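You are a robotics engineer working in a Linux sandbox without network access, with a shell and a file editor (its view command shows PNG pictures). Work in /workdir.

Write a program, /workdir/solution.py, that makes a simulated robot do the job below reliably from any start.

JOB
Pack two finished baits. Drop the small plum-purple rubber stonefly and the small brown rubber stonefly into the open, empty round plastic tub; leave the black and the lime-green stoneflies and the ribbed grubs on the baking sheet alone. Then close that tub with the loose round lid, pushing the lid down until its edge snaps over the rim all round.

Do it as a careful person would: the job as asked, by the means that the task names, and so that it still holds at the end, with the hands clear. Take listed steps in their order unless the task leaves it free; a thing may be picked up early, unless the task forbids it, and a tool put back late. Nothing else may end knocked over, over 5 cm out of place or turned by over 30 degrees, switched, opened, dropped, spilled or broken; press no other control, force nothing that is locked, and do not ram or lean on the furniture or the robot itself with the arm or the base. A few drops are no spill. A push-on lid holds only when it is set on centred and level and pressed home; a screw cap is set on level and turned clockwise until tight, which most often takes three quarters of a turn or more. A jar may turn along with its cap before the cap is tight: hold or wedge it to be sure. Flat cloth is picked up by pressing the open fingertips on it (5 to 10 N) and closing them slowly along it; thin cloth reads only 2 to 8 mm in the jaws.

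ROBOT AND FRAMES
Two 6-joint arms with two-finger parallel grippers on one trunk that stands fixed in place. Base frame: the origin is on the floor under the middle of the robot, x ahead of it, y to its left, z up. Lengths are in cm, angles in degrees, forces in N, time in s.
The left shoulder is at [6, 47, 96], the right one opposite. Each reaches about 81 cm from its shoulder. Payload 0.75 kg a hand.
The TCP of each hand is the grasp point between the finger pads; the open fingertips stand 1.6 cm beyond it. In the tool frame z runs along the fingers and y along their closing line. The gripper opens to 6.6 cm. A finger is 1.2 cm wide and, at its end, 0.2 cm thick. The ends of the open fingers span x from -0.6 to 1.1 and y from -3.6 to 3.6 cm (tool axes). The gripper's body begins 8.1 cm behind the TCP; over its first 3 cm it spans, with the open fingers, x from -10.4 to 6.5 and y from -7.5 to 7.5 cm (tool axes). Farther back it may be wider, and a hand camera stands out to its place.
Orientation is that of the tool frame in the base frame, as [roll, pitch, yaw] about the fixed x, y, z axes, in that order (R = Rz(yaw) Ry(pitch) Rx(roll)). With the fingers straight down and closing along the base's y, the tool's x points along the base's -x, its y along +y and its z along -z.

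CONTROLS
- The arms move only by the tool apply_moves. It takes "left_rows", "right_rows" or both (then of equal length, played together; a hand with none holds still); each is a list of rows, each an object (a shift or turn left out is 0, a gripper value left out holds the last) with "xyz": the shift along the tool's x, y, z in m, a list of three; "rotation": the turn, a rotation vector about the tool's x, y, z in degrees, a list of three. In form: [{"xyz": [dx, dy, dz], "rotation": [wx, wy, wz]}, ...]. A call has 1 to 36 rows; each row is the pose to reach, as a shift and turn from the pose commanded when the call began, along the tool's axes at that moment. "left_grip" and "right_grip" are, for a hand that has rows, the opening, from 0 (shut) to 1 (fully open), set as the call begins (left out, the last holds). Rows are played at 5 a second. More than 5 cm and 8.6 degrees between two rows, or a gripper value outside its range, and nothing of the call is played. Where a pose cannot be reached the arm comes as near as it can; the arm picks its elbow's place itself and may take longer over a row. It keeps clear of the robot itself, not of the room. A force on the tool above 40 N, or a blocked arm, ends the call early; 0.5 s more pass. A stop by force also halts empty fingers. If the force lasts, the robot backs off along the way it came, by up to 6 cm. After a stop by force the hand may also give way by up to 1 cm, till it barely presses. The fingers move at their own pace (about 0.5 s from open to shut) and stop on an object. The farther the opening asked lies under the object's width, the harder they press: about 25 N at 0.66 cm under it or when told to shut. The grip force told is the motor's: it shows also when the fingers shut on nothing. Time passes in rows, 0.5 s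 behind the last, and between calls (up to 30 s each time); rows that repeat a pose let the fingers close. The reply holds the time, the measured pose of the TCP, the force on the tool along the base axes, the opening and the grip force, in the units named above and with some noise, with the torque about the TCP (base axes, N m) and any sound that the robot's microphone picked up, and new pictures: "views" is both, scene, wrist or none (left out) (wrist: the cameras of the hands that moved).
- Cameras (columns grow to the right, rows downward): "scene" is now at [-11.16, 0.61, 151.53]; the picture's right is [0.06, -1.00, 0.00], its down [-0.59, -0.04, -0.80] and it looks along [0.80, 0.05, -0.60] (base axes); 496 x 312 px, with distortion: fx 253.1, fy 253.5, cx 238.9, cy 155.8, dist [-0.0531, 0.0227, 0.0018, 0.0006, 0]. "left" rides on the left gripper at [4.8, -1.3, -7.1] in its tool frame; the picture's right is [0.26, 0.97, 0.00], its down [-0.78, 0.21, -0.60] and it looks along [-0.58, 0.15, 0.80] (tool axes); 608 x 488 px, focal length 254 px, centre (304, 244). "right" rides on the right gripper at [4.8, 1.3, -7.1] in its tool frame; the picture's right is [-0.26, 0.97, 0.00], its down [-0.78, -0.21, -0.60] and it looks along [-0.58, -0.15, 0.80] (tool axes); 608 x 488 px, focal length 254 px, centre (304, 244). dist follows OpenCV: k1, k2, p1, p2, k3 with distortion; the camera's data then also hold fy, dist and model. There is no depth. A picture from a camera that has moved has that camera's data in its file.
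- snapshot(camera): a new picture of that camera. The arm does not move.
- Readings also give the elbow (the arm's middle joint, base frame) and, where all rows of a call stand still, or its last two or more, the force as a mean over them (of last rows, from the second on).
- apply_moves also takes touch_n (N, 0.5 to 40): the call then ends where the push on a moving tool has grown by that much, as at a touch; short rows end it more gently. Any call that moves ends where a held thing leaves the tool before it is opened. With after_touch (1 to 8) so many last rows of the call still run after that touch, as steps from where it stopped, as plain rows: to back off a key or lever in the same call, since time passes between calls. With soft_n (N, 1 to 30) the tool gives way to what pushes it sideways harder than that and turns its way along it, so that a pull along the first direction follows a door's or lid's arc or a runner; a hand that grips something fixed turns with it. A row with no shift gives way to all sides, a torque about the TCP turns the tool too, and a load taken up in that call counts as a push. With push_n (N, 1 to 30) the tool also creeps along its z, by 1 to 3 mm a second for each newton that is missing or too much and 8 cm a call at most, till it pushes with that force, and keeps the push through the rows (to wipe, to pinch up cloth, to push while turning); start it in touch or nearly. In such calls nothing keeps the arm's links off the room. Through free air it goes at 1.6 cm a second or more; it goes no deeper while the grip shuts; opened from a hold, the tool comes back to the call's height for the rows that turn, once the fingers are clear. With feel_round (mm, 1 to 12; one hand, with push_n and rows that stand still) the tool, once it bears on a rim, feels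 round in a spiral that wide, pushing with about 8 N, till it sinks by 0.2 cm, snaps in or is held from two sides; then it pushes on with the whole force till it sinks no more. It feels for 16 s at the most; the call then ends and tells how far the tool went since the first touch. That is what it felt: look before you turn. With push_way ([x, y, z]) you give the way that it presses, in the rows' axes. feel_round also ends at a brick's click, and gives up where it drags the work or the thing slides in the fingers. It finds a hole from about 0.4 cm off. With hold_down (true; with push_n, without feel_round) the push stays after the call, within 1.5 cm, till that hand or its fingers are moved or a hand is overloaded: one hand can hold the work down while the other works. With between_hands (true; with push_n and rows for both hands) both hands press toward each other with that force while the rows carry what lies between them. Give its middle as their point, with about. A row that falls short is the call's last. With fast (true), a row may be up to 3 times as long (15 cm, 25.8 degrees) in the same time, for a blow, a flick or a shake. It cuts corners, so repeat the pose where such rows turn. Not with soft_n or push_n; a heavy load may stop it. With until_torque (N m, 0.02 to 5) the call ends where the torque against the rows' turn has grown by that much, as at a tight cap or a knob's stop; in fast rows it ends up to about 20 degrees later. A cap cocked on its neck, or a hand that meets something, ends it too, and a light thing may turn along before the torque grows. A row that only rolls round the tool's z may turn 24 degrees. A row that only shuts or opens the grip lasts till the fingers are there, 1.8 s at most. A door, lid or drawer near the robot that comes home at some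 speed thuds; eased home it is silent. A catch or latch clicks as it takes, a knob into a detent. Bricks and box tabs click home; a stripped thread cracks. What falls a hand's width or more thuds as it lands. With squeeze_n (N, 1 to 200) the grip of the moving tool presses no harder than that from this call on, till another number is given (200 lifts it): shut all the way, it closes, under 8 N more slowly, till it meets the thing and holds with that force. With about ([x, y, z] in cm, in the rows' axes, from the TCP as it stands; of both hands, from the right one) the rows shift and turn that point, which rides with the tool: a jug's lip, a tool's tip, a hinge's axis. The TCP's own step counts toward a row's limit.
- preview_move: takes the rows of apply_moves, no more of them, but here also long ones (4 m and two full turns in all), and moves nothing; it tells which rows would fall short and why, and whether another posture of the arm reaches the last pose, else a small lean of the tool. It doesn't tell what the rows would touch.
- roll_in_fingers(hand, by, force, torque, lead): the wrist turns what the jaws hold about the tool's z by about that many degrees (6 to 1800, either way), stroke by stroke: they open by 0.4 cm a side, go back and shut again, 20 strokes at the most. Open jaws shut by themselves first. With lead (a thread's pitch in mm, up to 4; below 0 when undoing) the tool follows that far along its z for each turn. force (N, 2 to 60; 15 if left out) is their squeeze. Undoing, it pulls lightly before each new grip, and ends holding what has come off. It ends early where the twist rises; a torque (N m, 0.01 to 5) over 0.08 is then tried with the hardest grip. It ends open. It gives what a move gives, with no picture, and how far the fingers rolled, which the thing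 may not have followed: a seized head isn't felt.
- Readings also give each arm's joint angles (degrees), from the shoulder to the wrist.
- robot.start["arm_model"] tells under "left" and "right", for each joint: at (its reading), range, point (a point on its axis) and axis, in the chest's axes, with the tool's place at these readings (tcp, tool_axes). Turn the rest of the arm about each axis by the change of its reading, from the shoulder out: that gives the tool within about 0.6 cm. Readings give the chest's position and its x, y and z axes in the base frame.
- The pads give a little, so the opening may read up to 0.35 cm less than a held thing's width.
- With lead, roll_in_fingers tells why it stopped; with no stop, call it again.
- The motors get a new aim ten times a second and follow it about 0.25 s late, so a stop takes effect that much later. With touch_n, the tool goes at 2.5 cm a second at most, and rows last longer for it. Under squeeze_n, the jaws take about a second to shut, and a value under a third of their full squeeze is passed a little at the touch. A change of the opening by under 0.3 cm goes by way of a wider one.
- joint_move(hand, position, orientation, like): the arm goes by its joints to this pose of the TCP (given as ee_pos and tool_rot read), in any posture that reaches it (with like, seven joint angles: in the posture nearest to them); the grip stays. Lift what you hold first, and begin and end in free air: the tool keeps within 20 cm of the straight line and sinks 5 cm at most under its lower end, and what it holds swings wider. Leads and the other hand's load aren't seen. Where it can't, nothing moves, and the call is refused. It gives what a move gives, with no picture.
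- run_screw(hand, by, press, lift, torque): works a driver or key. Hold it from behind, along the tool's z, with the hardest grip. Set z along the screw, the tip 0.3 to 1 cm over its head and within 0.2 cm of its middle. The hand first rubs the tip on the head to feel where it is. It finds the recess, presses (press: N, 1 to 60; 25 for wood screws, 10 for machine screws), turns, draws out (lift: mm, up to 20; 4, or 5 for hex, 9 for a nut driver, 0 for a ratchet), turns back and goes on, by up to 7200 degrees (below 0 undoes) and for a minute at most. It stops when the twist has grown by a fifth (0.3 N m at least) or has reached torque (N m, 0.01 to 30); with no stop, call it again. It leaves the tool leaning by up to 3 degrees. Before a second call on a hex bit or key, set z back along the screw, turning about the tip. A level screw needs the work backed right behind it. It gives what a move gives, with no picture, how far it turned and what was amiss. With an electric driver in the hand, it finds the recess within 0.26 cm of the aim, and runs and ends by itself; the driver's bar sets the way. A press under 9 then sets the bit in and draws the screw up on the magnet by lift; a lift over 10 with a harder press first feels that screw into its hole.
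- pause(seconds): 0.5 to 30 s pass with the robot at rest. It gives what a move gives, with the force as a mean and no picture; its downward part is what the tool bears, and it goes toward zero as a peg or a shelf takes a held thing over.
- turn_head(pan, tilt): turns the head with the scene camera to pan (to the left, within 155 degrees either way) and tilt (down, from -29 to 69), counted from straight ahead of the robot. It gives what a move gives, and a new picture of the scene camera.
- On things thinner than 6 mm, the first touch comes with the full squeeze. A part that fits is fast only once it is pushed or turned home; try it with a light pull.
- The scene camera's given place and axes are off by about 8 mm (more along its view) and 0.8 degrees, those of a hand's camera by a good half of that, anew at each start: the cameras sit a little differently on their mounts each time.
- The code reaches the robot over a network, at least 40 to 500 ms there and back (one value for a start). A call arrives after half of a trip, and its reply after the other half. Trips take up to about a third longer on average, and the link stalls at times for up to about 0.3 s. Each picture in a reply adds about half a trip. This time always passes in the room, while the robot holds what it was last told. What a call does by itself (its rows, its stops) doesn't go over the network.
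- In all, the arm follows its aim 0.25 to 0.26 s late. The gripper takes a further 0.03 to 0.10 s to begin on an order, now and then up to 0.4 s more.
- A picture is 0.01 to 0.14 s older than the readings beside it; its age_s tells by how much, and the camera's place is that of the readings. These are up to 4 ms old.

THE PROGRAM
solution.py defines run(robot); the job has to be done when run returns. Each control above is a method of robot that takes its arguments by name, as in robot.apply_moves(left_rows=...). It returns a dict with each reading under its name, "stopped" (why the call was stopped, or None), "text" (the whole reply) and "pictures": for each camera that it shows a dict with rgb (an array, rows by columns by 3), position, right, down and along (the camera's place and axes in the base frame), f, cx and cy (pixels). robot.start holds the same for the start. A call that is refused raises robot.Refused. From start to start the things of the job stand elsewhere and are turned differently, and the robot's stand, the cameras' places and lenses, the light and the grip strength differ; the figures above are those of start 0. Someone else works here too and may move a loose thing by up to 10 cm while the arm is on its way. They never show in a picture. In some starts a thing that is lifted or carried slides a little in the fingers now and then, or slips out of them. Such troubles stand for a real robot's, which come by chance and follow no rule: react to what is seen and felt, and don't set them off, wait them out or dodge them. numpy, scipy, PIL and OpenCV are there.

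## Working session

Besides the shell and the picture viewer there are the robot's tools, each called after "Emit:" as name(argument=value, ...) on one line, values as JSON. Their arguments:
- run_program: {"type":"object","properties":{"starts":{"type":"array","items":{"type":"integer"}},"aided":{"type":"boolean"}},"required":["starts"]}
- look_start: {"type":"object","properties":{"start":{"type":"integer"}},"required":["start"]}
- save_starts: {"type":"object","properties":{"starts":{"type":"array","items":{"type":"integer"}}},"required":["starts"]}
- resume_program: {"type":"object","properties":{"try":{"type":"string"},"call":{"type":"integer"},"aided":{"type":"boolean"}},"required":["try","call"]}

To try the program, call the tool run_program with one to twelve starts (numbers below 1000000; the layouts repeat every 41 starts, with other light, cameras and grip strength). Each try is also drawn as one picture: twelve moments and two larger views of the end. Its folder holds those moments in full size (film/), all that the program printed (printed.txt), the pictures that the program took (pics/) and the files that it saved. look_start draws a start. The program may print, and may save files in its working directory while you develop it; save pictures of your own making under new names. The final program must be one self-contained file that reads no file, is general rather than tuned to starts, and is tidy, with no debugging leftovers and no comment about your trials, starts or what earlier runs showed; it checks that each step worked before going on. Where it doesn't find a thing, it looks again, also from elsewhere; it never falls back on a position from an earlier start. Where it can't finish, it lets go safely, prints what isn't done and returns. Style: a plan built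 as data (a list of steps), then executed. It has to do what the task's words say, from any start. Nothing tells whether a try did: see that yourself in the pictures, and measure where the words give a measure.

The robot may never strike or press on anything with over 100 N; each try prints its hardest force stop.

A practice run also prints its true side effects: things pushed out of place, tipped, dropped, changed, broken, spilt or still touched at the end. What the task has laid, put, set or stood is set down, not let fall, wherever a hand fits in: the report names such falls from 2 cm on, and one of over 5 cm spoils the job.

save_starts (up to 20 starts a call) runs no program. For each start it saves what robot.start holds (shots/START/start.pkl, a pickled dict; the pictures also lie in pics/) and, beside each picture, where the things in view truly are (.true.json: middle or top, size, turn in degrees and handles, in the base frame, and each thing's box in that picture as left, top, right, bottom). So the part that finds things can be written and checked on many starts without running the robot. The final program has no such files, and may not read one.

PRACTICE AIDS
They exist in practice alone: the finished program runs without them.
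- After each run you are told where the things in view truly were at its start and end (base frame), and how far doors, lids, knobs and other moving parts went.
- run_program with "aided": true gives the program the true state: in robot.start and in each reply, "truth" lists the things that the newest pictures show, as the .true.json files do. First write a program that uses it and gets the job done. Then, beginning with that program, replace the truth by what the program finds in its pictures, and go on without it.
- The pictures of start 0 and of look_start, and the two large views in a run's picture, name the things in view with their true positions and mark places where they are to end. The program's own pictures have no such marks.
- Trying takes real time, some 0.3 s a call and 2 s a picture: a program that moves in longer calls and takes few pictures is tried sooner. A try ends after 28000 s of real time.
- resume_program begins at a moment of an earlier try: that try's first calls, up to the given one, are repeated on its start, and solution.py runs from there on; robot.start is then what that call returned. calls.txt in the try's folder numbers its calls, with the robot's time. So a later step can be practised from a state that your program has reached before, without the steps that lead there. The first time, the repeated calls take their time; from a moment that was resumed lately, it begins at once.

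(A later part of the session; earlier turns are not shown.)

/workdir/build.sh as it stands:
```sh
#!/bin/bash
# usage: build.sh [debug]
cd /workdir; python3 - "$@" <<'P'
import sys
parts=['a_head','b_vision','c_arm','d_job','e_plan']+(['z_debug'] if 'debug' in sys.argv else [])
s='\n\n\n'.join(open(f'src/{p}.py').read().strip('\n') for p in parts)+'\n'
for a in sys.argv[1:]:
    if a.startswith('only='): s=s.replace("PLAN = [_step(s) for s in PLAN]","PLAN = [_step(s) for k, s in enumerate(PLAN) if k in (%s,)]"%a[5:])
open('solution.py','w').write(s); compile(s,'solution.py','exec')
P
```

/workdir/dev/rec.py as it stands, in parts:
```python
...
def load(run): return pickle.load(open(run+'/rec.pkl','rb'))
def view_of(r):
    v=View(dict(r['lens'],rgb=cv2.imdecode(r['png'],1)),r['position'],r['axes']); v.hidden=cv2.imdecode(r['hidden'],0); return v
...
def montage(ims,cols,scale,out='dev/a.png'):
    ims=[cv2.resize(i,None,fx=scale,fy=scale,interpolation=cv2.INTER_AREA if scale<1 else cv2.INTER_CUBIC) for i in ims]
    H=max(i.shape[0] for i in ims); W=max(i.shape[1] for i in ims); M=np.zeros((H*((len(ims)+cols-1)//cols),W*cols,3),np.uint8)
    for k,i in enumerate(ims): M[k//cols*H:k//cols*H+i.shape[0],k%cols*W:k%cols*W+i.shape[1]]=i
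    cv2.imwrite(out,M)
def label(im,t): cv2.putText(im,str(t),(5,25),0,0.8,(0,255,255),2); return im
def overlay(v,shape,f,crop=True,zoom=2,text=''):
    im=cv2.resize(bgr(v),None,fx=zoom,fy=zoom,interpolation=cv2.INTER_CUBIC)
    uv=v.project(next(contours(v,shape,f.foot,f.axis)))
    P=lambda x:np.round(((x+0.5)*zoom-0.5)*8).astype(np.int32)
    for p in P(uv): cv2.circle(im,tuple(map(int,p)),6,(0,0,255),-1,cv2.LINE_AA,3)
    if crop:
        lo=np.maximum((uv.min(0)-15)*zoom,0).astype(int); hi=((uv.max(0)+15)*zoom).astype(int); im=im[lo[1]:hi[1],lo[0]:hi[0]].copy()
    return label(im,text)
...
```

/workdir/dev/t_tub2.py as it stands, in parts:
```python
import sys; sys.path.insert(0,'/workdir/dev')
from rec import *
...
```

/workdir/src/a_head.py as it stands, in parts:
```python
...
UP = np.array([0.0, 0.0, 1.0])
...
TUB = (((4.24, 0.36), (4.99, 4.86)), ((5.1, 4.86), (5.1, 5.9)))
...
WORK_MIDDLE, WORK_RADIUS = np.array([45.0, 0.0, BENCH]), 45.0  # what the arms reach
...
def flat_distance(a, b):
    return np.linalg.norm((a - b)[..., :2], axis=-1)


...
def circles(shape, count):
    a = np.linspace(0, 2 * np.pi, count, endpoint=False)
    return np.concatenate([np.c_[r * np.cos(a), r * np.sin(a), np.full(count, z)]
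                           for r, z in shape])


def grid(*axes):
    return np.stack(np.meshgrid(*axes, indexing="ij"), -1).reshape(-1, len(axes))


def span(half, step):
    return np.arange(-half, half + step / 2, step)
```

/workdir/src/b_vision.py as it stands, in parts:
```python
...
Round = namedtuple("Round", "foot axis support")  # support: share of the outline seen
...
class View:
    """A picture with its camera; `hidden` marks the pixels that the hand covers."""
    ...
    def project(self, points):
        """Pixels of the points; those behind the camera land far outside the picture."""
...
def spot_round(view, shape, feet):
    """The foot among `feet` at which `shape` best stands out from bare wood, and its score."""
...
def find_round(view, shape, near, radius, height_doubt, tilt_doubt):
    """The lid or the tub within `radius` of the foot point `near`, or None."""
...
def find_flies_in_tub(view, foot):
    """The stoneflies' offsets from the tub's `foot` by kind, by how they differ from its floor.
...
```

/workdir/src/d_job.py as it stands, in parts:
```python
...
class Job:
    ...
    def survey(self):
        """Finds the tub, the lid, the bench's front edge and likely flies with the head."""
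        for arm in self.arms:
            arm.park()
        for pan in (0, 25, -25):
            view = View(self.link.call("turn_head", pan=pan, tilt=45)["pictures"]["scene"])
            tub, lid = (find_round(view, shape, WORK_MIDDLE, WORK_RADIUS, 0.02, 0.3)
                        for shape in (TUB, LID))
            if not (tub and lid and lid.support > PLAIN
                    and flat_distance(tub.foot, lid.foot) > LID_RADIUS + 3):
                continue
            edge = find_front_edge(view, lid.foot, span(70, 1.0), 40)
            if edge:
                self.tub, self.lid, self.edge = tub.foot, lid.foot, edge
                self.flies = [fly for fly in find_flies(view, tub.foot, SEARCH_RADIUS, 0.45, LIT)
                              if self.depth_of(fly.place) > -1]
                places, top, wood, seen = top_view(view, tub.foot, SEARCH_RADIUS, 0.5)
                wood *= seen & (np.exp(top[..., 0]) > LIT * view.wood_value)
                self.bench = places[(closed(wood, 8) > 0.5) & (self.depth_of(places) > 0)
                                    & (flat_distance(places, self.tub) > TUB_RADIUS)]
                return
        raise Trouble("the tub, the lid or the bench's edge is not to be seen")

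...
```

```bash
cd /workdir; for r in runs/096*; do echo $r; grep -A12 "== look into the tub" $r/log.txt | grep "snapshot\|fit_round\|in_tub\|mount" | cut -c1-170 | head -8; done; grep "==\|snapshot" runs/096_start1097/log.txt | cut -c1-150 | awk '{print}' | head -70
```

```text
runs/096_start1070
#7 snapshot left pl[49.6, 15.2, 94.3] y85 tub[33.8, 14.1, 97.0] t0 br[30.9, 28.4, 94.3] y-129 lid[42.0, -5.0, 94.6] t0
    mount_offset (array([-0.22,  0.4 , -0.5 ]), np.float32(0.67638296)) 0.1s
    fit_round [33.39 13.56 94.14] axis [-0.7  2. ] sup 0.80 0.2s
    find_flies_in_tub {} 0.0s
#9 snapshot left pl[49.6, 15.2, 94.3] y85 tub[33.8, 14.1, 97.0] t0 br[30.9, 28.4, 94.3] y-129 lid[42.0, -5.0, 94.6] t0
    mount_offset (array([-0.22,  0.38, -0.52]), np.float32(0.6442225)) 0.1s
runs/096_start1071
#7 snapshot left pl[41.5, 26.0, 94.3] y174 tub[37.1, 4.8, 97.0] t0 lid[42.0, -10.0, 94.6] t0
    mount_offset (array([-0.4 ,  0.78,  0.46]), np.float32(0.49278203)) 0.1s
    fit_round [37.45  5.68 93.69] axis [-1.5 -2.4] sup 0.71 0.2s
    find_flies_in_tub {} 0.0s
#9 snapshot left pl[41.5, 26.0, 94.3] y174 tub[37.1, 4.8, 97.0] t0 br[46.3, 28.4, 94.3] y-71 lid[42.0, -10.0, 94.6] t0
    mount_offset (array([-0.34,  0.84,  0.42]), np.float32(0.5454271)) 0.1s
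runs/096_start1072
#7 snapshot left pl[44.4, 24.1, 94.3] y-50 tub[43.7, 8.8, 97.0] t0 br[34.0, 28.6, 94.3] y35 lid[42.0, -5.0, 94.6] t0
    mount_offset (array([-0.44,  0.28,  0.46]), np.float32(0.49067116)) 0.1s
    fit_round [43.99  8.86 93.93] axis [-3.9  1.2] sup 0.64 0.2s
    fit_round [43.95  8.9  93.96] axis [-3.6  0.9] sup 0.66 0.2s
    fit_round [44.08  8.86 93.93] axis [-4.8  1.1] sup 0.64 0.2s
    fit_round [43.81  8.91 93.98] axis [-2.3  1.4] sup 0.68 0.2s
    fit_round [44.12  8.86 93.91] axis [-5.   1.1] sup 0.60 0.2s
    find_flies_in_tub {} 0.0s
runs/096_start1073
#7 snapshot right pl[44.5, 4.1, 94.3] y-81 tub[45.3, -7.5, 97.0] t0 lid[52.0, -25.0, 94.6] t0
    mount_offset (array([-0.36, -0.04,  0.82]), np.float32(0.6453717)) 0.1s
    fit_round [45.25 -6.94 94.15] axis [0.3 0.4] sup 0.98 0.2s
    find_flies_in_tub {} 0.0s
runs/096_start1074
#11 snapshot left pl[52.8, 20.7, 94.3] y42 tub[50.9, 1.5, 97.0] t0 br[39.9, 12.0, 94.3] y-160 lid[52.0, -15.0, 94.6] t0
    mount_offset (array([-0.38,  0.1 , -0.56]), np.float32(0.7593131)) 0.1s
    fit_round [50.88  2.07 93.75] axis [ 1.2 -0.2] sup 0.92 0.2s
    find_flies_in_tub {} 0.0s
#13 snapshot left pl[52.8, 20.7, 94.3] y42 tub[50.9, 1.5, 97.0] t0 br[39.9, 12.0, 94.3] y-160 lid[52.0, -15.0, 94.6] t0
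runs/096_start1075
#7 snapshot left pl[52.5, 13.5, 94.3] y-157 tub[41.6, 12.4, 97.0] t0 br[32.0, 19.1, 94.3] y58 lid[47.0, -10.0, 94.6] t0
    mount_offset (array([0.22, 0.04, 0.04]), np.float32(0.7628238)) 0.1s
    fit_round [42.05 13.01 94.02] axis [-0.3 -0.2] sup 0.75 0.2s
    find_flies_in_tub {} 0.0s
#9 snapshot left pl[52.5, 13.5, 94.3] y-157 tub[41.6, 12.4, 97.0] t0 br[32.0, 19.1, 94.3] y58 lid[47.0, -10.0, 94.6] t0
#24 snapshot left pl[52.5, 13.5, 94.3] y-157 tub[41.6, 12.4, 97.0] t0 br[32.0, 19.1, 94.3] y58 lid[47.0, -10.0, 94.6] t0
    fit_round [42.05 12.99 94.03] axis [-0.5 -0. ] sup 0.76 0.1s
    find_flies_in_tub {} 0.0s
runs/096_start1076
#7 snapshot right pl[41.2, 4.1, 94.3] y-145 tub[47.8, -10.4, 97.0] t0 lid[47.0, -30.0, 94.6] t0
    mount_offset (array([ 0.12, -0.2 , -0.28]), np.float32(0.6959856)) 0.1s
    fit_round [ 47.61 -10.34  94.15] axis [-0.1 -0.6] sup 0.93 0.2s
    find_flies_in_tub {} 0.0s
runs/096_start1077
#7 snapshot left pl[48.7, 27.2, 94.3] y152 tub[37.2, 11.0, 97.0] t0 br[28.8, 22.4, 94.3] y-106 lid[42.0, -5.0, 94.6] t0
    mount_offset (array([ 0.16, -0.02, -0.5 ]), np.float32(0.62977904)) 0.1s
    fit_round [36.91 10.41 94.1 ] axis [0.1 1.4] sup 0.88 0.2s
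    find_flies_in_tub {} 0.0s
#9 snapshot left pl[48.7, 27.2, 94.3] y152 tub[37.2, 11.0, 97.0] t0 br[28.8, 22.4, 94.3] y-106 lid[42.0, -5.0, 94.6] t0
    mount_offset (array([ 0.14, -0.  , -0.5 ]), np.float32(0.6936609)) 0.1s
runs/096_start1078
#7 snapshot left pl[42.1, 19.2, 94.3] y173 tub[40.0, 10.3, 97.0] t0 lid[42.0, -5.0, 94.6] t0
    mount_offset (array([ 0.64, -0.28, -0.94]), np.float32(0.42327657)) 0.1s
    fit_round [39.14  9.91 94.14] axis [1.4 3. ] sup 0.70 0.2s
    find_flies_in_tub {} 0.0s
#9 snapshot left pl[42.1, 19.2, 94.3] y173 tub[40.0, 10.3, 97.0] t0 br[41.4, 30.1, 94.3] y-106 lid[42.0, -5.0, 94.6] t0
    mount_offset (array([ 0.68, -0.34, -0.98]), np.float32(0.49746647)) 0.1s
runs/096_start1079
#9 snapshot right pl[33.9, 13.0, 94.3] y-75 tub[34.0, -8.1, 97.0] t0 br[44.7, 13.6, 94.3] y108 lid[42.0, -25.0, 94.6] t0
    mount_offset (array([ 0.16, -0.08,  0.24]), np.float32(0.54757607)) 0.1s
    fit_round [33.77 -6.22 94.47] axis [-0.4 -4.5] sup 0.79 0.2s
    find_flies_in_tub {} 0.0s
runs/096_start1097
#9 snapshot left pl[50.7, 20.5, 94.3] y36 tub[48.5, 1.2, 97.0] t0 br[57.4, 13.5, 94.3] y26 lid[57.0, -20.0, 94.6] t0
    mount_offset (array([ 0.08, -0.3 , -0.18]), np.float32(0.6973665)) 0.1s
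    fit_round [47.96  0.88 94.66] axis [3.7 4.2] sup 0.98 0.2s
    find_flies_in_tub {} 0.0s
#11 snapshot left pl[50.7, 20.5, 94.3] y36 tub[48.5, 1.2, 97.0] t0 br[57.4, 13.5, 94.3] y26 lid[57.0, -20.0, 94.6] t0
    mount_offset (array([ 0.06, -0.22, -0.16]), np.float32(0.50001293)) 0.1s
#49 snapshot left pl[48.2, -0.8, 94.7] y-43 tub[47.6, 1.3, 97.0] t0 br[53.1, 10.0, 94.3] y25 lid[57.0, -20.0, 94.6] t0
    fit_round [46.91  1.02 94.61] axis [3.9 4.3] sup 0.99 0.2s
runs/096_start270
#7 snapshot right pl[36.9, -6.8, 94.3] y129 tub[45.2, -7.5, 97.0] t0 br[44.4, 14.3, 94.3] y-133 lid[42.0, -25.0, 94.6] t0
    mount_offset (array([ 0.04,  0.5 , -0.5 ]), np.float32(0.58826905)) 0.1s
    fit_round [44.95 -7.81 94.04] axis [ 0.3 -0.3] sup 0.78 0.2s
    find_flies_in_tub {} 0.0s
#9 snapshot right pl[36.9, -6.8, 94.3] y129 tub[45.2, -7.5, 97.0] t0 br[44.4, 14.3, 94.3] y-133 lid[42.0, -25.0, 94.6] t0
    mount_offset (array([ 0.08,  0.5 , -0.5 ]), np.float32(0.58554643)) 0.1s
== find the things
== look into the tub
#9 snapshot left pl[50.7, 20.5, 94.3] y36 tub[48.5, 1.2, 97.0] t0 br[57.4, 13.5, 94.3] y26 lid[57.0, -20.0, 94.6] t0
== pick up the plum stonefly
#11 snapshot left pl[50.7, 20.5, 94.3] y36 tub[48.5, 1.2, 97.0] t0 br[57.4, 13.5, 94.3] y26 lid[57.0, -20.0, 94.6] t0
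#13 snapshot left pl[50.7, 20.5, 94.3] y36 tub[48.5, 1.2, 97.0] t0 br[57.4, 13.5, 94.3] y26 lid[57.0, -20.0, 94.6] t0
#16 snapshot left pl[50.7, 20.5, 94.3] y36 tub[48.5, 1.2, 97.0] t0 br[57.4, 13.5, 94.3] y26 lid[57.0, -20.0, 94.6] t0
== drop the plum stonefly
#26 snapshot left pl[44.8, 3.2, 107.2] y-48 tub[48.5, 1.2, 97.0] t0 br[57.4, 13.5, 94.3] y26 lid[57.0, -20.0, 94.6] t0
#34 snapshot left pl[48.2, -0.8, 94.7] y-43 tub[47.6, 1.3, 97.0] t0 br[57.4, 13.5, 94.3] y26 lid[57.0, -20.0, 94.6] t0
== pick up the brown stonefly
#36 snapshot left pl[48.2, -0.8, 94.7] y-43 tub[47.6, 1.3, 97.0] t0 br[57.4, 13.5, 94.3] y26 lid[57.0, -20.0, 94.6] t0
#38 snapshot left pl[48.2, -0.8, 94.7] y-43 tub[47.6, 1.3, 97.0] t0 br[57.4, 13.5, 94.3] y26 lid[57.0, -20.0, 94.6] t0
#41 snapshot left pl[48.2, -0.8, 94.7] y-43 tub[47.6, 1.3, 97.0] t0 br[53.1, 10.0, 94.3] y25 lid[57.0, -20.0, 94.6] t0
== find the things
== look into the tub
#49 snapshot left pl[48.2, -0.8, 94.7] y-43 tub[47.6, 1.3, 97.0] t0 br[53.1, 10.0, 94.3] y25 lid[57.0, -20.0, 94.6] t0
== pick up the plum stonefly
== drop the plum stonefly
== pick up the brown stonefly
#51 snapshot left pl[48.2, -0.8, 94.7] y-43 tub[47.6, 1.3, 97.0] t0 br[53.1, 10.0, 94.3] y25 lid[57.0, -20.0, 94.6] t0
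#53 snapshot left pl[48.2, -0.8, 94.7] y-43 tub[47.6, 1.3, 97.0] t0 br[53.1, 10.0, 94.3] y25 lid[57.0, -20.0, 94.6] t0
#56 snapshot left pl[48.2, -0.8, 94.7] y-43 tub[47.6, 1.3, 97.0] t0 br[53.1, 10.0, 94.3] y25 lid[57.0, -20.0, 94.6] t0
#64 snapshot left tub[47.6, 1.3, 97.0] t0 br[53.1, 10.0, 94.3] y25 lid[57.0, -20.0, 94.6] t0
#74 snapshot left pl[48.2, -0.8, 94.7] y-43 tub[47.6, 1.3, 97.0] t0 br[53.0, 9.5, 94.3] y79 lid[57.0, -20.0, 94.6] t0
== drop the brown stonefly
#84 snapshot left pl[48.2, -0.8, 94.7] y-43 tub[47.6, 1.3, 97.0] t0 br[44.1, 3.4, 106.8] y128 lid[57.0, -20.0, 94.6] t0
#92 snapshot left pl[47.6, -0.8, 94.7] y-40 tub[46.8, 1.3, 97.0] t0 br[46.6, -0.9, 94.8] y129 lid[57.0, -20.0, 94.6] t0
== slide the lid near the edge
#95 snapshot right pl[47.6, -0.8, 94.7] y-40 tub[46.8, 1.3, 97.0] t0 br[46.6, -0.9, 94.8] y129 lid[57.0, -20.0, 94.6] t0
== slide the lid over the edge
#107 snapshot right pl[47.6, -0.8, 94.7] y-40 tub[46.8, 1.3, 97.0] t0 br[46.6, -0.9, 94.8] y129 lid[49.4, -16.5, 94.6] t0
#109 snapshot right pl[47.6, -0.8, 94.7] y-40 tub[46.8, 1.3, 97.0] t0 br[46.6, -0.9, 94.8] y129 lid[49.4, -16.5, 94.6] t0
#120 snapshot right pl[47.6, -0.8, 94.7] y-40 tub[46.8, 1.3, 97.0] t0 br[46.6, -0.9, 94.8] y129 lid[43.0, -16.7, 94.6] t0
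== pinch the lid
#124 snapshot right pl[47.6, -0.8, 94.7] y-40 tub[46.8, 1.3, 97.0] t0 br[46.6, -0.9, 94.8] y129 lid[43.0, -16.7, 94.6] t0
#126 snapshot right pl[47.6, -0.8, 94.7] y-40 tub[46.8, 1.3, 97.0] t0 br[46.6, -0.9, 94.8] y129 lid[43.0, -16.7, 94.6] t0
#128 snapshot right pl[47.6, -0.8, 94.7] y-40 tub[46.8, 1.3, 97.0] t0 br[46.6, -0.9, 94.8] y129 lid[43.0, -16.7, 94.6] t0
#131 snapshot right pl[47.6, -0.8, 94.7] y-40 tub[46.8, 1.3, 97.0] t0 br[46.6, -0.9, 94.8] y129 lid[48.6, -16.5, 104.8] t20
== hook the lid on the tub
#133 snapshot right pl[47.6, -0.8, 94.7] y-40 tub[46.8, 1.3, 97.0] t0 br[46.6, -0.9, 94.8] y129 lid[43.2, -0.3, 109.2] t37
#136 snapshot right pl[47.6, -0.8, 94.7] y-40 tub[46.8, 1.3, 97.0] t0 br[46.6, -0.9, 94.8] y129 lid[48.2, 1.2, 105.8] t22
#138 snapshot right pl[47.6, -0.8, 94.7] y-40 tub[46.8, 1.3, 97.0] t0 br[46.6, -0.9, 94.8] y129 lid[48.1, 1.6, 103.7] t22
#140 snapshot right pl[47.6, -0.8, 94.7] y-40 tub[46.8, 1.3, 97.0] t0 br[46.6, -0.9, 94.8] y129 lid[48.1, 1.8, 101.9] t21
#142 snapshot right pl[47.3, -0.8, 94.7] y-40 tub[46.5, 1.2, 97.0] t0 br[46.3, -0.9, 94.8] y130 lid[46.7, 1.2, 101.7] t22
== let the lid down
== look at the lid
#153 snapshot right pl[46.1, -1.0, 94.8] y-38 tub[45.2, 1.0, 97.0] t0 br[45.1, -1.1, 94.7] y132 lid[45.2, 1.0, 99.7] t0
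== level the lid
== keep the tub in its place
== press the lid home
#159 snapshot left pl[46.1, -1.0, 94.8] y-38 tub[45.2, 1.0, 97.0] t0 br[45.1, -1.1, 94.7] y132 lid[45.2, 1.0, 99.7] t0
```

```bash
cd /workdir; cat > dev/t_peer2.py <<'P'
import sys; sys.path.insert(0,'/workdir/dev')
from rec import *
import glob
ims=[]
for run in sorted(glob.glob('runs/'+sys.argv[1]+'*')):
    for r in load(run):
        if r['f']=='find_round' and r['step']=='look into the tub':
            v=view_of(r); near=r['args'][1]; off=grid(span(12,1.0),span(12,1.0),[0.0]); feet=near+off[flat_distance(off,0*UP)<=12]
            print(run[5:],r['n'],[round(float(spot_round(v,TUB,feet+z*UP)[1]),2) for z in (0,1.5,-1.5)],'%.2f'%r['out'][2])
            ims.append(overlay(v,TUB,Round(*r['out']),crop=False,zoom=1,text=run[14:]))
montage(ims,5,0.62)
P
python3 dev/t_peer2.py 096; grep -h SLOPE runs/0[89]*/log.txt | python3 -c "
import sys,re,numpy as np
s=[np.hypot(*np.array(re.search(r'stray \[(.*)\]',l)[1].split(),float)) for l in sys.stdin]; print(len(s),np.sort(s).round(1))"
```

```text
096_start1070 7 [0.7, 0.51, 0.71] 0.80
096_start1071 7 [0.69, 0.44, 0.71] 0.71
096_start1072 7 [0.51, 0.4, 0.5] 0.64
096_start1072 24 [0.52, 0.4, 0.51] 0.68
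096_start1073 7 [0.77, 0.56, 0.7] 0.98
096_start1074 11 [0.38, 0.24, 0.54] 0.92
096_start1075 7 [0.78, 0.45, 0.69] 0.75
096_start1075 24 [0.78, 0.45, 0.68] 0.76
096_start1076 7 [0.79, 0.51, 0.72] 0.93
096_start1077 7 [0.78, 0.54, 0.8] 0.88
096_start1078 7 [0.6, 0.39, 0.65] 0.70
096_start1079 9 [0.78, 0.65, 0.71] 0.79
096_start1097 9 [0.75, 0.58, 0.66] 0.98
096_start1097 49 [0.68, 0.5, 0.63] 0.99
096_start270 7 [0.55, 0.53, 0.56] 0.78
58 [0.1 0.2 0.2 0.2 0.2 0.3 0.3 0.3 0.3 0.4 0.4 0.4 0.4 0.4 0.4 0.4 0.5 0.5
 0.5 0.5 0.5 0.6 0.6 0.6 0.6 0.6 0.6 0.6 0.7 0.7 0.7 0.7 0.7 0.8 0.8 0.8
 0.8 0.8 0.9 0.9 0.9 0.9 0.9 0.9 0.9 0.9 0.9 1.  1.  1.1 1.1 1.1 1.2 1.3
 1.4 1.4 1.4 1.4]
```

View /workdir/dev/a.png

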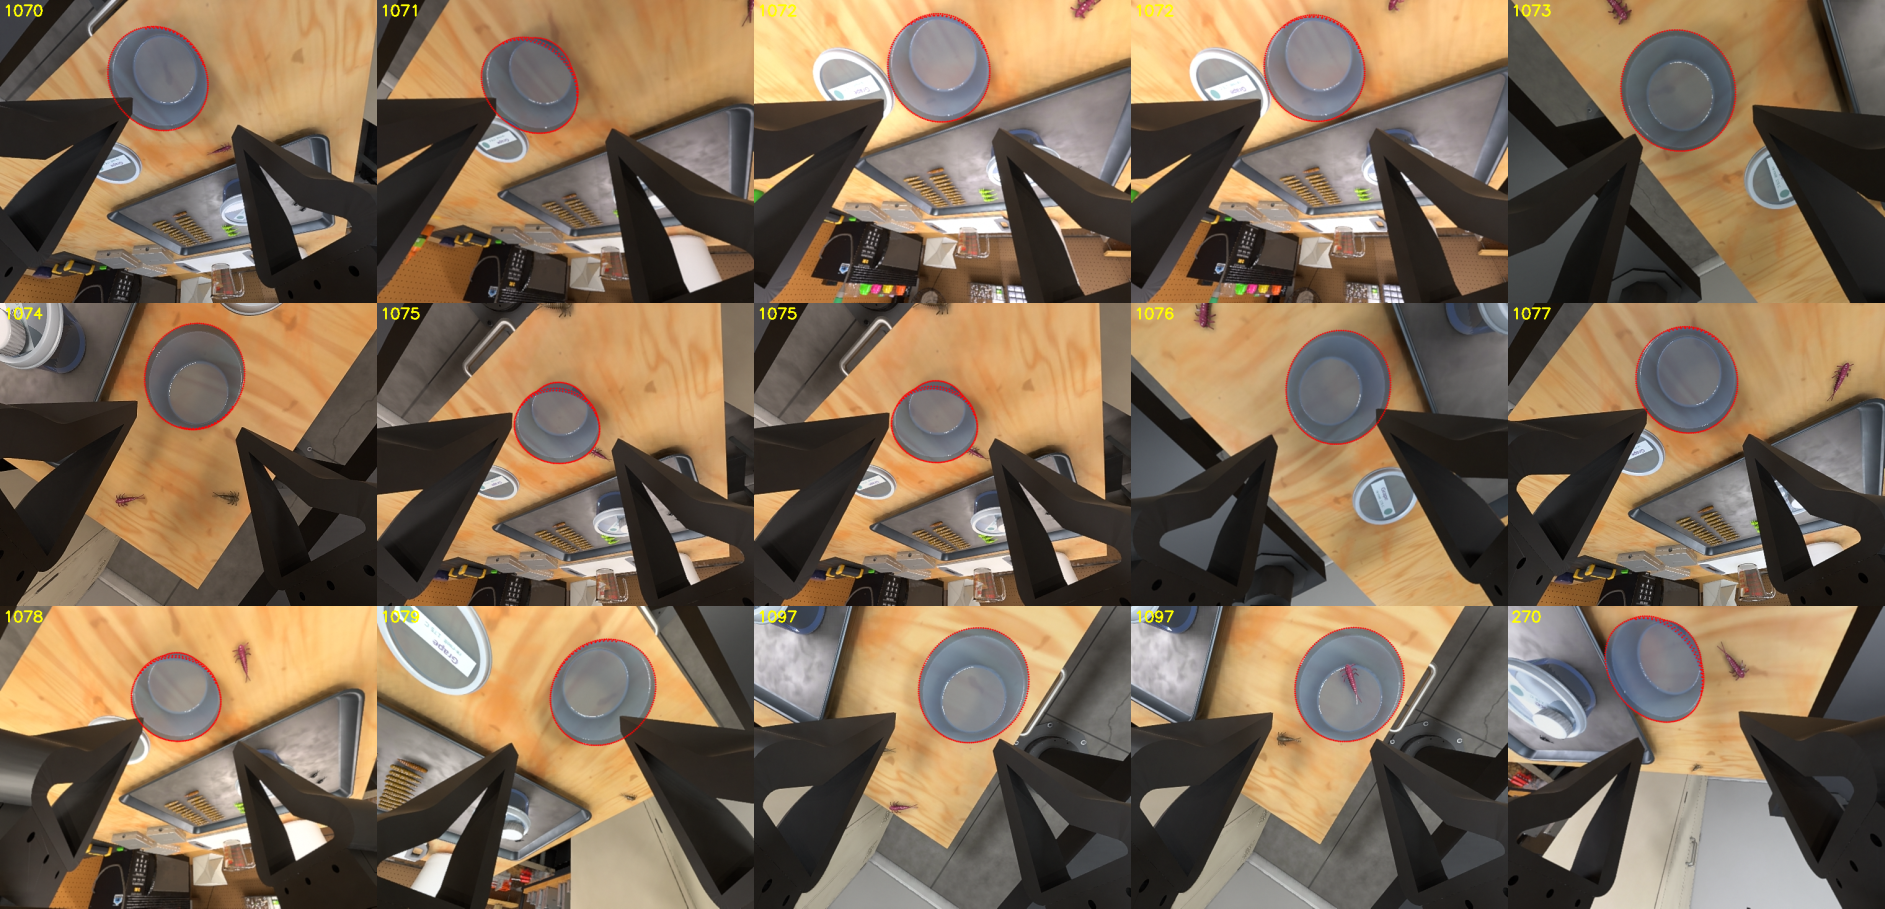

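```bash
cd /workdir; cp -r src src_v23; ./build.sh && python3 dev/lint.py; cp solution.py dev/final_v23.py; grep -n "truth\|open(\|pickle\|print(" solution.py; md5sum solution.py; cat dev/ver.py dev/ver2.py dev/ver3.py
```

```text
1567 lines
1546:        print(f"{name}: {trouble}")
1566:    print("not done: " + ", ".join(names[index:]) if index < len(PLAN) else "done")
5c2cf693df48141b0c6a8ebf33ff85c1  solution.py
import sys,glob; sys.path.insert(0,'dev'); from rec import *
n={30:84,31:113,32:97,33:72,34:101,35:106,36:73,37:74,38:73,39:84}
ims=[]
for s,k in n.items():
    im=cv2.imread(glob.glob('runs/082_start%d/pics/%03d_*.png'%(s,k))[0])
    ims.append(label(im[0:300,150:450].copy(),str(s)))
montage(ims,5,1.0)
import sys,glob; sys.path.insert(0,'dev'); from rec import *
ims=[]
for run in sys.argv[1:]:
    f=sorted(glob.glob(run+'/film/*.png'))[-1]
    im=cv2.imread(f)
    h,w=im.shape[:2]
    ims.append(label(cv2.resize(im[int(h*.2):int(h*.7),int(w*.28):int(w*.72)],(400,284),interpolation=cv2.INTER_CUBIC),run.split('start')[-1]))
print(h,w)
montage(ims,4,1.0)
import sys,glob; sys.path.insert(0,'dev'); from rec import *
ims=[]
for run in sys.argv[1:]:
  for f in sorted(glob.glob(run+'/film/*.png')):
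    im=cv2.imread(f)
    h,w=im.shape[:2]
    ims.append(label(cv2.resize(im[int(h*.2):int(h*.7),int(w*.28):int(w*.72)],(266,189),interpolation=cv2.INTER_CUBIC),run.split('start')[-1]+' '+f.split('_')[-1][:-4]))
montage(ims,6,1.0)
```

Emit:
run_program(starts=[1100,1101,1102,1103,1104,1105,1106,1107,1108,1109,1110,1111])

```text
start 1100: the program ran to its end; ended at 322 s after 165 calls; force stops 0; side effects: none; picture: runs/097_start1100/film.png
truly, at the start (base frame, cm): plum stonefly middle [58.8, -0.4, 94.3], turned -114.0 degrees; bait tub middle [41.4, -4.9, 97.0], turned 99.0 degrees; brown stonefly middle [49.5, 11.4, 94.3], turned 103.0 degrees; tub lid middle [52.0, -25.0, 94.6], turned -90.0 degrees
truly, at the end (base frame, cm): plum stonefly middle [44.1, -8.9, 94.7], turned -149.0 degrees; bait tub middle [42.0, -9.6, 97.0], turned 100.0 degrees; brown stonefly middle [43.3, -11.6, 94.7], turned 121.0 degrees; tool drawer middle [53.6, -52.4, 83.5], slid to 0.0 (shut 0.0, open 30.0); tub lid middle [42.0, -9.6, 99.6], turned -82.0 degrees
truly, parts that move: hook drawer slides from 0 (shut) to 300 (open) mm: 0 at the start, 0 to 0 on the way, 0 at the end; tool drawer slides from 0 (shut) to 300 (open) mm: 0 at the start, 0 to 0 on the way, 0 at the end
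pick up the plum stonefly: the right arm can't reach there
done

start 1101: the program ran to its end; ended at 257 s after 148 calls; force stops 0; side effects: none; picture: runs/097_start1101/film.png
truly, at the start (base frame, cm): plum stonefly middle [43.3, 27.4, 94.3], turned -16.0 degrees; bait tub middle [48.1, 10.9, 97.0], turned -172.0 degrees; brown stonefly middle [34.9, 9.1, 94.3], turned 42.0 degrees; tool drawer middle [48.6, -37.4, 83.5], slid to 0.0 (shut 0.0, open 30.0); jug cap middle [66.9, 12.0, 101.2], turned -90.0 degrees; tub lid middle [47.0, -10.0, 94.6], turned -90.0 degrees; hook drawer middle [48.6, 5.4, 83.5], slid to 0.0 (shut 0.0, open 30.0); tub lid middle [67.9, 9.7, 99.9], turned -90.0 degrees
truly, at the end (base frame, cm): bait tub middle [47.0, 11.2, 97.0], turned -171.0 degrees; tool drawer middle [48.6, -37.4, 83.5], slid to 0.0 (shut 0.0, open 30.0); tub lid middle [47.0, 11.2, 99.6], turned -82.0 degrees
truly, parts that move: tool drawer slides from 0 (shut) to 300 (open) mm: 0 at the start, 0 to 0 on the way, 0 at the end; hook drawer slides from 0 (shut) to 300 (open) mm: 0 at the start, 0 to 0 on the way, 0 at the end
pick up the brown stonefly: the brown stonefly is no longer where it was
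done

start 1102: the program ran to its end; ended at 235 s after 135 calls; force stops 0; side effects: none; picture: runs/097_start1102/film.png
truly, at the start (base frame, cm): plum stonefly middle [45.0, 29.2, 94.3], turned 91.0 degrees; bait tub middle [41.5, 13.0, 97.0], turned -66.0 degrees; brown stonefly middle [36.3, 23.9, 94.3], turned -173.0 degrees; jug cap middle [61.9, 17.0, 101.2], turned -90.0 degrees; tool drawer middle [43.6, -32.4, 83.5], slid to 0.0 (shut 0.0, open 30.0); tub lid middle [62.9, 14.7, 99.9], turned -90.0 degrees; plastisol puck middle [62.9, 14.7, 96.7], turned -90.0 degrees; bait tub middle [62.9, 14.7, 97.4], turned -90.0 degrees; hook drawer middle [43.6, 10.4, 83.5], slid to 0.0 (shut 0.0, open 30.0); tub lid middle [42.0, -5.0, 94.6], turned -90.0 degrees; chartreuse bottle cap middle [56.0, -82.0, 108.0], turned -90.0 degrees
truly, at the end (base frame, cm): bait tub middle [40.5, 14.0, 97.0], turned -70.0 degrees; tub lid middle [40.5, 14.0, 99.6], turned -66.0 degrees; tool drawer middle [43.6, -32.4, 83.5], slid to 0.0 (shut 0.0, open 30.0); chartreuse bottle cap middle [56.0, -82.0, 108.0], turned -90.0 degrees
truly, parts that move: tool drawer slides from 0 (shut) to 300 (open) mm: 0 at the start, 0 to 0 on the way, 0 at the end; hook drawer slides from 0 (shut) to 300 (open) mm: 0 at the start, 0 to 0 on the way, 0 at the end
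done

start 1103: the program ran to its end; ended at 314 s after 151 calls; force stops 0; side effects: none; picture: runs/097_start1103/film.png
truly, at the start (base frame, cm): plum stonefly middle [49.3, 31.2, 94.3], turned 158.0 degrees; bait tub middle [44.1, 9.0, 97.0], turned -109.0 degrees; brown stonefly middle [41.6, 27.7, 94.3], turned 26.0 degrees; tool drawer middle [48.6, -37.4, 83.5], slid to 0.0 (shut 0.0, open 30.0); jug cap middle [66.9, 12.0, 101.2], turned -90.0 degrees
truly, at the end (base frame, cm): bait tub middle [42.2, 10.4, 97.0], turned -118.0 degrees; tool drawer middle [48.6, -37.4, 83.5], slid to 0.0 (shut 0.0, open 30.0); tub lid middle [42.2, 10.4, 99.6], turned -78.0 degrees
truly, parts that move: tool drawer slides from 0 (shut) to 300 (open) mm: 0 at the start, 0 to 0 on the way, 0 at the end; hook drawer slides from 0 (shut) to 300 (open) mm: 0 at the start, 0 to 0 on the way, 0 at the end
pick up the plum stonefly: the plum stonefly is no longer where it was
done

start 1104: the program ran to its end; ended at 253 s after 141 calls; force stops 0; side effects: none; picture: runs/097_start1104/film.png
truly, at the start (base frame, cm): plum stonefly middle [48.9, 24.3, 94.3], turned 52.0 degrees; bait tub middle [48.1, 3.8, 97.0], turned 46.0 degrees; brown stonefly middle [53.8, 19.7, 94.3], turned 161.0 degrees; tool drawer middle [53.6, -42.4, 83.5], slid to 0.0 (shut 0.0, open 30.0); tub lid middle [52.0, -15.0, 94.6], turned -90.0 degrees
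truly, at the end (base frame, cm): bait tub middle [47.5, 4.2, 97.0], turned 46.0 degrees; tool drawer middle [53.6, -42.4, 83.5], slid to 0.0 (shut 0.0, open 30.0)
truly, parts that move: tool drawer slides from 0 (shut) to 300 (open) mm: 0 at the start, 0 to 0 on the way, 0 at the end; hook drawer slides from 0 (shut) to 300 (open) mm: 0 at the start, 0 to 0 on the way, 0 at the end
done

start 1105: the program ran to its end; ended at 273 s after 142 calls; force stops 0; side effects: none; picture: runs/097_start1105/film.png
truly, at the start (base frame, cm): plum stonefly middle [48.9, -12.0, 94.3], turned -81.0 degrees; bait tub middle [37.7, -13.1, 97.0], turned 48.0 degrees; brown stonefly middle [41.9, 10.2, 94.3], turned -151.0 degrees; tub lid middle [47.0, -30.0, 94.6], turned -90.0 degrees; hook drawer middle [48.6, -14.6, 83.5], slid to 0.0 (shut 0.0, open 30.0); jug cap middle [66.9, -8.0, 101.2], turned -90.0 degrees; tub lid middle [67.9, -10.3, 99.9], turned -90.0 degrees; plastisol puck middle [67.9, -10.3, 96.7], turned -90.0 degrees; bait tub middle [67.9, -10.3, 97.4], turned -90.0 degrees
truly, at the end (base frame, cm): plum stonefly middle [36.4, -13.2, 94.7], turned -133.0 degrees; bait tub middle [36.5, -13.7, 97.0], turned 48.0 degrees; brown stonefly middle [37.0, -15.7, 94.7], turned 117.0 degrees; tub lid middle [36.5, -13.7, 99.6], turned -68.0 degrees; tool drawer middle [48.6, -57.4, 83.5], slid to 0.0 (shut 0.0, open 30.0)
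truly, parts that move: hook drawer slides from 0 (shut) to 300 (open) mm: 0 at the start, 0 to 0 on the way, 0 at the end; tool drawer slides from 0 (shut) to 300 (open) mm: 0 at the start, 0 to 0 on the way, 0 at the end
done

start 1106: the program ran to its end; ended at 261 s after 142 calls; force stops 0; side effects: none; picture: runs/097_start1106/film.png
truly, at the start (base frame, cm): plum stonefly middle [42.3, 33.0, 94.3], turned 56.0 degrees; bait tub middle [42.0, 13.9, 97.0], turned -1.0 degrees; brown stonefly middle [49.4, 23.4, 94.3], turned 62.0 degrees; tool drawer middle [43.6, -32.4, 83.5], slid to 0.0 (shut 0.0, open 30.0); jug cap middle [61.9, 17.0, 101.2], turned -90.0 degrees; tub lid middle [42.0, -5.0, 94.6], turned -90.0 degrees; hook drawer middle [43.6, 10.4, 83.5], slid to 0.0 (shut 0.0, open 30.0); tub lid middle [62.9, 14.7, 99.9], turned -90.0 degrees; plastisol puck middle [62.9, 14.7, 96.7], turned -90.0 degrees; bait tub middle [62.9, 14.7, 97.4], turned -90.0 degrees; chartreuse bottle cap middle [56.0, -82.0, 108.0], turned -90.0 degrees
truly, at the end (base frame, cm): bait tub middle [40.6, 14.0, 97.0], turned -3.0 degrees; tub lid middle [40.6, 14.0, 99.6], turned -84.0 degrees; tool drawer middle [43.6, -32.4, 83.5], slid to 0.0 (shut 0.0, open 30.0); chartreuse bottle cap middle [56.0, -82.0, 108.0], turned -90.0 degrees
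truly, parts that move: tool drawer slides from 0 (shut) to 300 (open) mm: 0 at the start, 0 to 0 on the way, 0 at the end; hook drawer slides from 0 (shut) to 300 (open) mm: 0 at the start, 0 to 0 on the way, 0 at the end
done

start 1107: the program ran to its end; ended at 264 s after 150 calls; force stops 0; side effects: none; picture: runs/097_start1107/film.png
truly, at the start (base frame, cm): plum stonefly middle [54.7, 14.6, 94.3], turned 140.0 degrees; bait tub middle [46.1, 1.4, 97.0], turned 109.0 degrees; brown stonefly middle [36.6, 15.2, 94.3], turned 14.0 degrees
truly, at the end (base frame, cm): bait tub middle [46.2, 2.4, 97.0], turned 111.0 degrees
truly, parts that move: hook drawer slides from 0 (shut) to 300 (open) mm: 0 at the start, 0 to 0 on the way, 0 at the end; tool drawer slides from 0 (shut) to 300 (open) mm: 0 at the start, 0 to 0 on the way, 0 at the end
done

start 1108: the program ran to its end; ended at 303 s after 152 calls; force stops 0; side effects: none; picture: runs/097_start1108/film.png
truly, at the start (base frame, cm): plum stonefly middle [48.0, 14.9, 94.3], turned 144.0 degrees; bait tub middle [32.2, 14.1, 97.0], turned 81.0 degrees; brown stonefly middle [45.3, 20.6, 94.3], turned -118.0 degrees; jug cap middle [61.9, 17.0, 101.2], turned -90.0 degrees; tub lid middle [42.0, -5.0, 94.6], turned -90.0 degrees; tool drawer middle [43.6, -32.4, 83.5], slid to 0.0 (shut 0.0, open 30.0); tub lid middle [62.9, 14.7, 99.9], turned -90.0 degrees; hook drawer middle [43.6, 10.4, 83.5], slid to 0.0 (shut 0.0, open 30.0); plastisol puck middle [62.9, 14.7, 96.7], turned -90.0 degrees; bait tub middle [62.9, 14.7, 97.4], turned -90.0 degrees; chartreuse bottle cap middle [56.0, -82.0, 108.0], turned -90.0 degrees
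truly, at the end (base frame, cm): bait tub middle [30.9, 14.7, 97.0], turned 80.0 degrees; tub lid middle [30.9, 14.7, 99.6], turned -82.0 degrees; tool drawer middle [43.6, -32.4, 83.5], slid to 0.0 (shut 0.0, open 30.0); chartreuse bottle cap middle [56.0, -82.0, 108.0], turned -90.0 degrees
truly, parts that move: tool drawer slides from 0 (shut) to 300 (open) mm: 0 at the start, 0 to 0 on the way, 0 at the end; hook drawer slides from 0 (shut) to 300 (open) mm: 0 at the start, 0 to 0 on the way, 0 at the end
pick up the brown stonefly: the brown stonefly is no longer where it was
done

start 1109: the program ran to its end; ended at 328 s after 158 calls; force stops 0; side effects: none; picture: runs/097_start1109/film.png
truly, at the start (base frame, cm): plum stonefly middle [52.5, 27.0, 94.3], turned 27.0 degrees; bait tub middle [43.7, 7.9, 97.0], turned 99.0 degrees; brown stonefly middle [42.5, 29.9, 94.3], turned -133.0 degrees; tool drawer middle [48.6, -37.4, 83.5], slid to 0.0 (shut 0.0, open 30.0); jug cap middle [66.9, 12.0, 101.2], turned -90.0 degrees
truly, at the end (base frame, cm): bait tub middle [42.5, 7.9, 97.0], turned 100.0 degrees; tool drawer middle [48.6, -37.4, 83.5], slid to 0.0 (shut 0.0, open 30.0); tub lid middle [42.5, 8.2, 99.6], turned -92.0 degrees
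truly, parts that move: tool drawer slides from 0 (shut) to 300 (open) mm: 0 at the start, 0 to 0 on the way, 0 at the end; hook drawer slides from 0 (shut) to 300 (open) mm: 0 at the start, 0 to 0 on the way, 0 at the end
pick up the brown stonefly: the brown stonefly is no longer where it was
done

start 1110: the program ran to its end; ended at 262 s after 130 calls; force stops 0; side effects: none; picture: runs/097_start1110/film.png
truly, at the start (base frame, cm): plum stonefly middle [48.1, 26.9, 94.3], turned -166.0 degrees; bait tub middle [39.8, 8.6, 97.0], turned 74.0 degrees; brown stonefly middle [28.1, 22.2, 94.3], turned 136.0 degrees; jug cap middle [61.9, 17.0, 101.2], turned -90.0 degrees; tub lid middle [42.0, -5.0, 94.6], turned -90.0 degrees; tool drawer middle [43.6, -32.4, 83.5], slid to 0.0 (shut 0.0, open 30.0); tub lid middle [62.9, 14.7, 99.9], turned -90.0 degrees; hook drawer middle [43.6, 10.4, 83.5], slid to 0.0 (shut 0.0, open 30.0); plastisol puck middle [62.9, 14.7, 96.7], turned -90.0 degrees; bait tub middle [62.9, 14.7, 97.4], turned -90.0 degrees; chartreuse bottle cap middle [56.0, -82.0, 108.0], turned -90.0 degrees
truly, at the end (base frame, cm): bait tub middle [38.3, 9.0, 97.0], turned 79.0 degrees; tool drawer middle [43.6, -32.4, 83.5], slid to 0.0 (shut 0.0, open 30.0); tub lid middle [38.3, 9.0, 99.6], turned -72.0 degrees; chartreuse bottle cap middle [56.0, -82.0, 108.0], turned -90.0 degrees
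truly, parts that move: tool drawer slides from 0 (shut) to 300 (open) mm: 0 at the start, 0 to 0 on the way, 0 at the end; hook drawer slides from 0 (shut) to 300 (open) mm: 0 at the start, 0 to 0 on the way, 0 at the end
done

start 1111: the program ran to its end; ended at 267 s after 142 calls; force stops 0; side effects: none; picture: runs/097_start1111/film.png
truly, at the start (base frame, cm): plum stonefly middle [49.6, 15.2, 94.3], turned 85.0 degrees; bait tub middle [33.8, 14.1, 97.0], turned 176.0 degrees; brown stonefly middle [30.9, 28.4, 94.3], turned -129.0 degrees; tool drawer middle [43.6, -32.4, 83.5], slid to 0.0 (shut 0.0, open 30.0); jug cap middle [61.9, 17.0, 101.2], turned -90.0 degrees; tub lid middle [42.0, -5.0, 94.6], turned -90.0 degrees; tub lid middle [62.9, 14.7, 99.9], turned -90.0 degrees; hook drawer middle [43.6, 10.4, 83.5], slid to 0.0 (shut 0.0, open 30.0); plastisol puck middle [62.9, 14.7, 96.7], turned -90.0 degrees; bait tub middle [62.9, 14.7, 97.4], turned -90.0 degrees; chartreuse bottle cap middle [56.0, -82.0, 108.0], turned -90.0 degrees
truly, at the end (base frame, cm): bait tub middle [33.5, 14.3, 97.0], turned 176.0 degrees; tub lid middle [33.5, 14.3, 99.6], turned -82.0 degrees; tool drawer middle [43.6, -32.4, 83.5], slid to 0.0 (shut 0.0, open 30.0); chartreuse bottle cap middle [56.0, -82.0, 108.0], turned -90.0 degrees
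truly, parts that move: tool drawer slides from 0 (shut) to 300 (open) mm: 0 at the start, 0 to 0 on the way, 0 at the end; hook drawer slides from 0 (shut) to 300 (open) mm: 0 at the start, 0 to 0 on the way, 0 at the end
done
```

```bash
cd /workdir; ls runs/097_start1100 runs/097_start1100/film; ls runs/097_start1100/pics | head -60 | tr '\n' ' '; sed -n 1,12p runs/097_start1100/calls.txt | cut -c1-220; grep -c snap runs/097_start1100/calls.txt; grep -n "0.24" runs/097_start1100/calls.txt | cut -c1-200
```

```text
runs/097_start1100:
calls.txt
film
film.png
pics
printed.txt
solution.py

runs/097_start1100/film:
00_0s.png
01_21s.png
02_37s.png
03_60s.png
04_74s.png
05_95s.png
06_114s.png
07_146s.png
08_172s.png
09_224s.png
10_266s.png
11_322s.png
000_left.json 000_left.png 000_right.json 000_right.png 000_scene.json 000_scene.png 006_scene.json 006_scene.png 009_right.json 009_right.png 014_left.json 014_left.png 019_right.json 019_right.png 022_right.json 022_right.png 037_scene.json 037_scene.png 041_right.json 041_right.png 046_left.json 046_left.png 051_right.json 051_right.png 054_right.json 054_right.png 065_right.json 065_right.png 077_right.json 077_right.png 086_right.json 086_right.png 090_left.json 090_left.png 093_left.json 093_left.png 096_left.json 096_left.png 108_left.json 108_left.png 117_left.json 117_left.png 121_right.json 121_right.png 123_right.json 123_right.png 136_right.json 136_right.png 138_right.json 138_right.png 151_right.json 151_right.png 156_right.json 156_right.png 158_right.json 158_right.png 160_right.json 160_right.png 163_right.json 163_right.png 1 0.9 s joint_move
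2 2.3 s apply_moves
3 3.1 s joint_move
4 7.1 s apply_moves
5 8.4 s turn_head
6 15.4 s apply_moves
7 15.4 s snapshot
8 20.7 s apply_moves
9 25.9 s apply_moves
10 26.1 s snapshot
11 32.0 s apply_moves
12 37.5 s apply_moves
32
120:120 241.5 s snapshot
```

```bash
cd /workdir; cat runs/097_start1100/pics/117_left.json | head -c 600; cat > dev/ver4.py <<'P'
# per try: the last hand picture of the open tub, the last hand picture (lid on), the end frame
import sys,glob; sys.path.insert(0,'dev'); from rec import *
def view(f):
    j=json.load(open(f[:-3]+'json')); j['rgb']=cv2.imread(f)[...,::-1]; return View(j)
def crop(v,foot):
    uv=v.project(foot+circles(((6.3,0),(6.3,6.3)),24)); c=(uv.min(0)+uv.max(0))/2; h=(uv.max(0)-uv.min(0)).max()/2
    M=np.array([[110/h,0,110-c[0]*110/h],[0,110/h,110-c[1]*110/h]]); return cv2.warpAffine(bgr(v),M,(220,220),flags=cv2.INTER_CUBIC)
ims=[]
for run in sys.argv[1:]:
    F=[f for f in sorted(glob.glob(run+'/pics/*.png')) if 'scene' not in f and '/000' not in f]
    S=sorted(glob.glob(run+'/pics/*scene.png'))[-1]; near=find_round(view(S),TUB,WORK_MIDDLE,WORK_RADIUS,0.02,0.3).foot
    a=np.zeros((220,220,3),np.uint8)
    for f in F[::-1][4:]:
        v=view(f); t=find_round(v,TUB,near,12,1.0,4.0)
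        if t and t.support>0.5 and 'brown' in find_flies_in_tub(v,t.foot): a=crop(v,t.foot); near=t.foot; break
    b=crop(view(F[-1]),near)
    im=cv2.imread(sorted(glob.glob(run+'/film/*.png'))[-1]); h,w=im.shape[:2]
    c=cv2.resize(im[int(h*.2):int(h*.7),int(w*.28):int(w*.72)],(310,220),interpolation=cv2.INTER_CUBIC)
    ims.append(label(np.hstack([a,b,c]),run.split('start')[-1]))
montage(ims,2,1.0)
P
time python3 dev/ver4.py runs/097_start*
```

```text
{"position": [33.64, 3.15, 106.25], "right": [0.7128, 0.6738, -0.1949], "down": [0.1911, 0.0808, 0.9783], "along": [0.6749, -0.7345, -0.0711], "f": 253.7, "cx": 304.0, "cy": 244.0, "age_s": 0.03}
real	0m21.778s
user	0m38.593s
sys	0m0.997s
```

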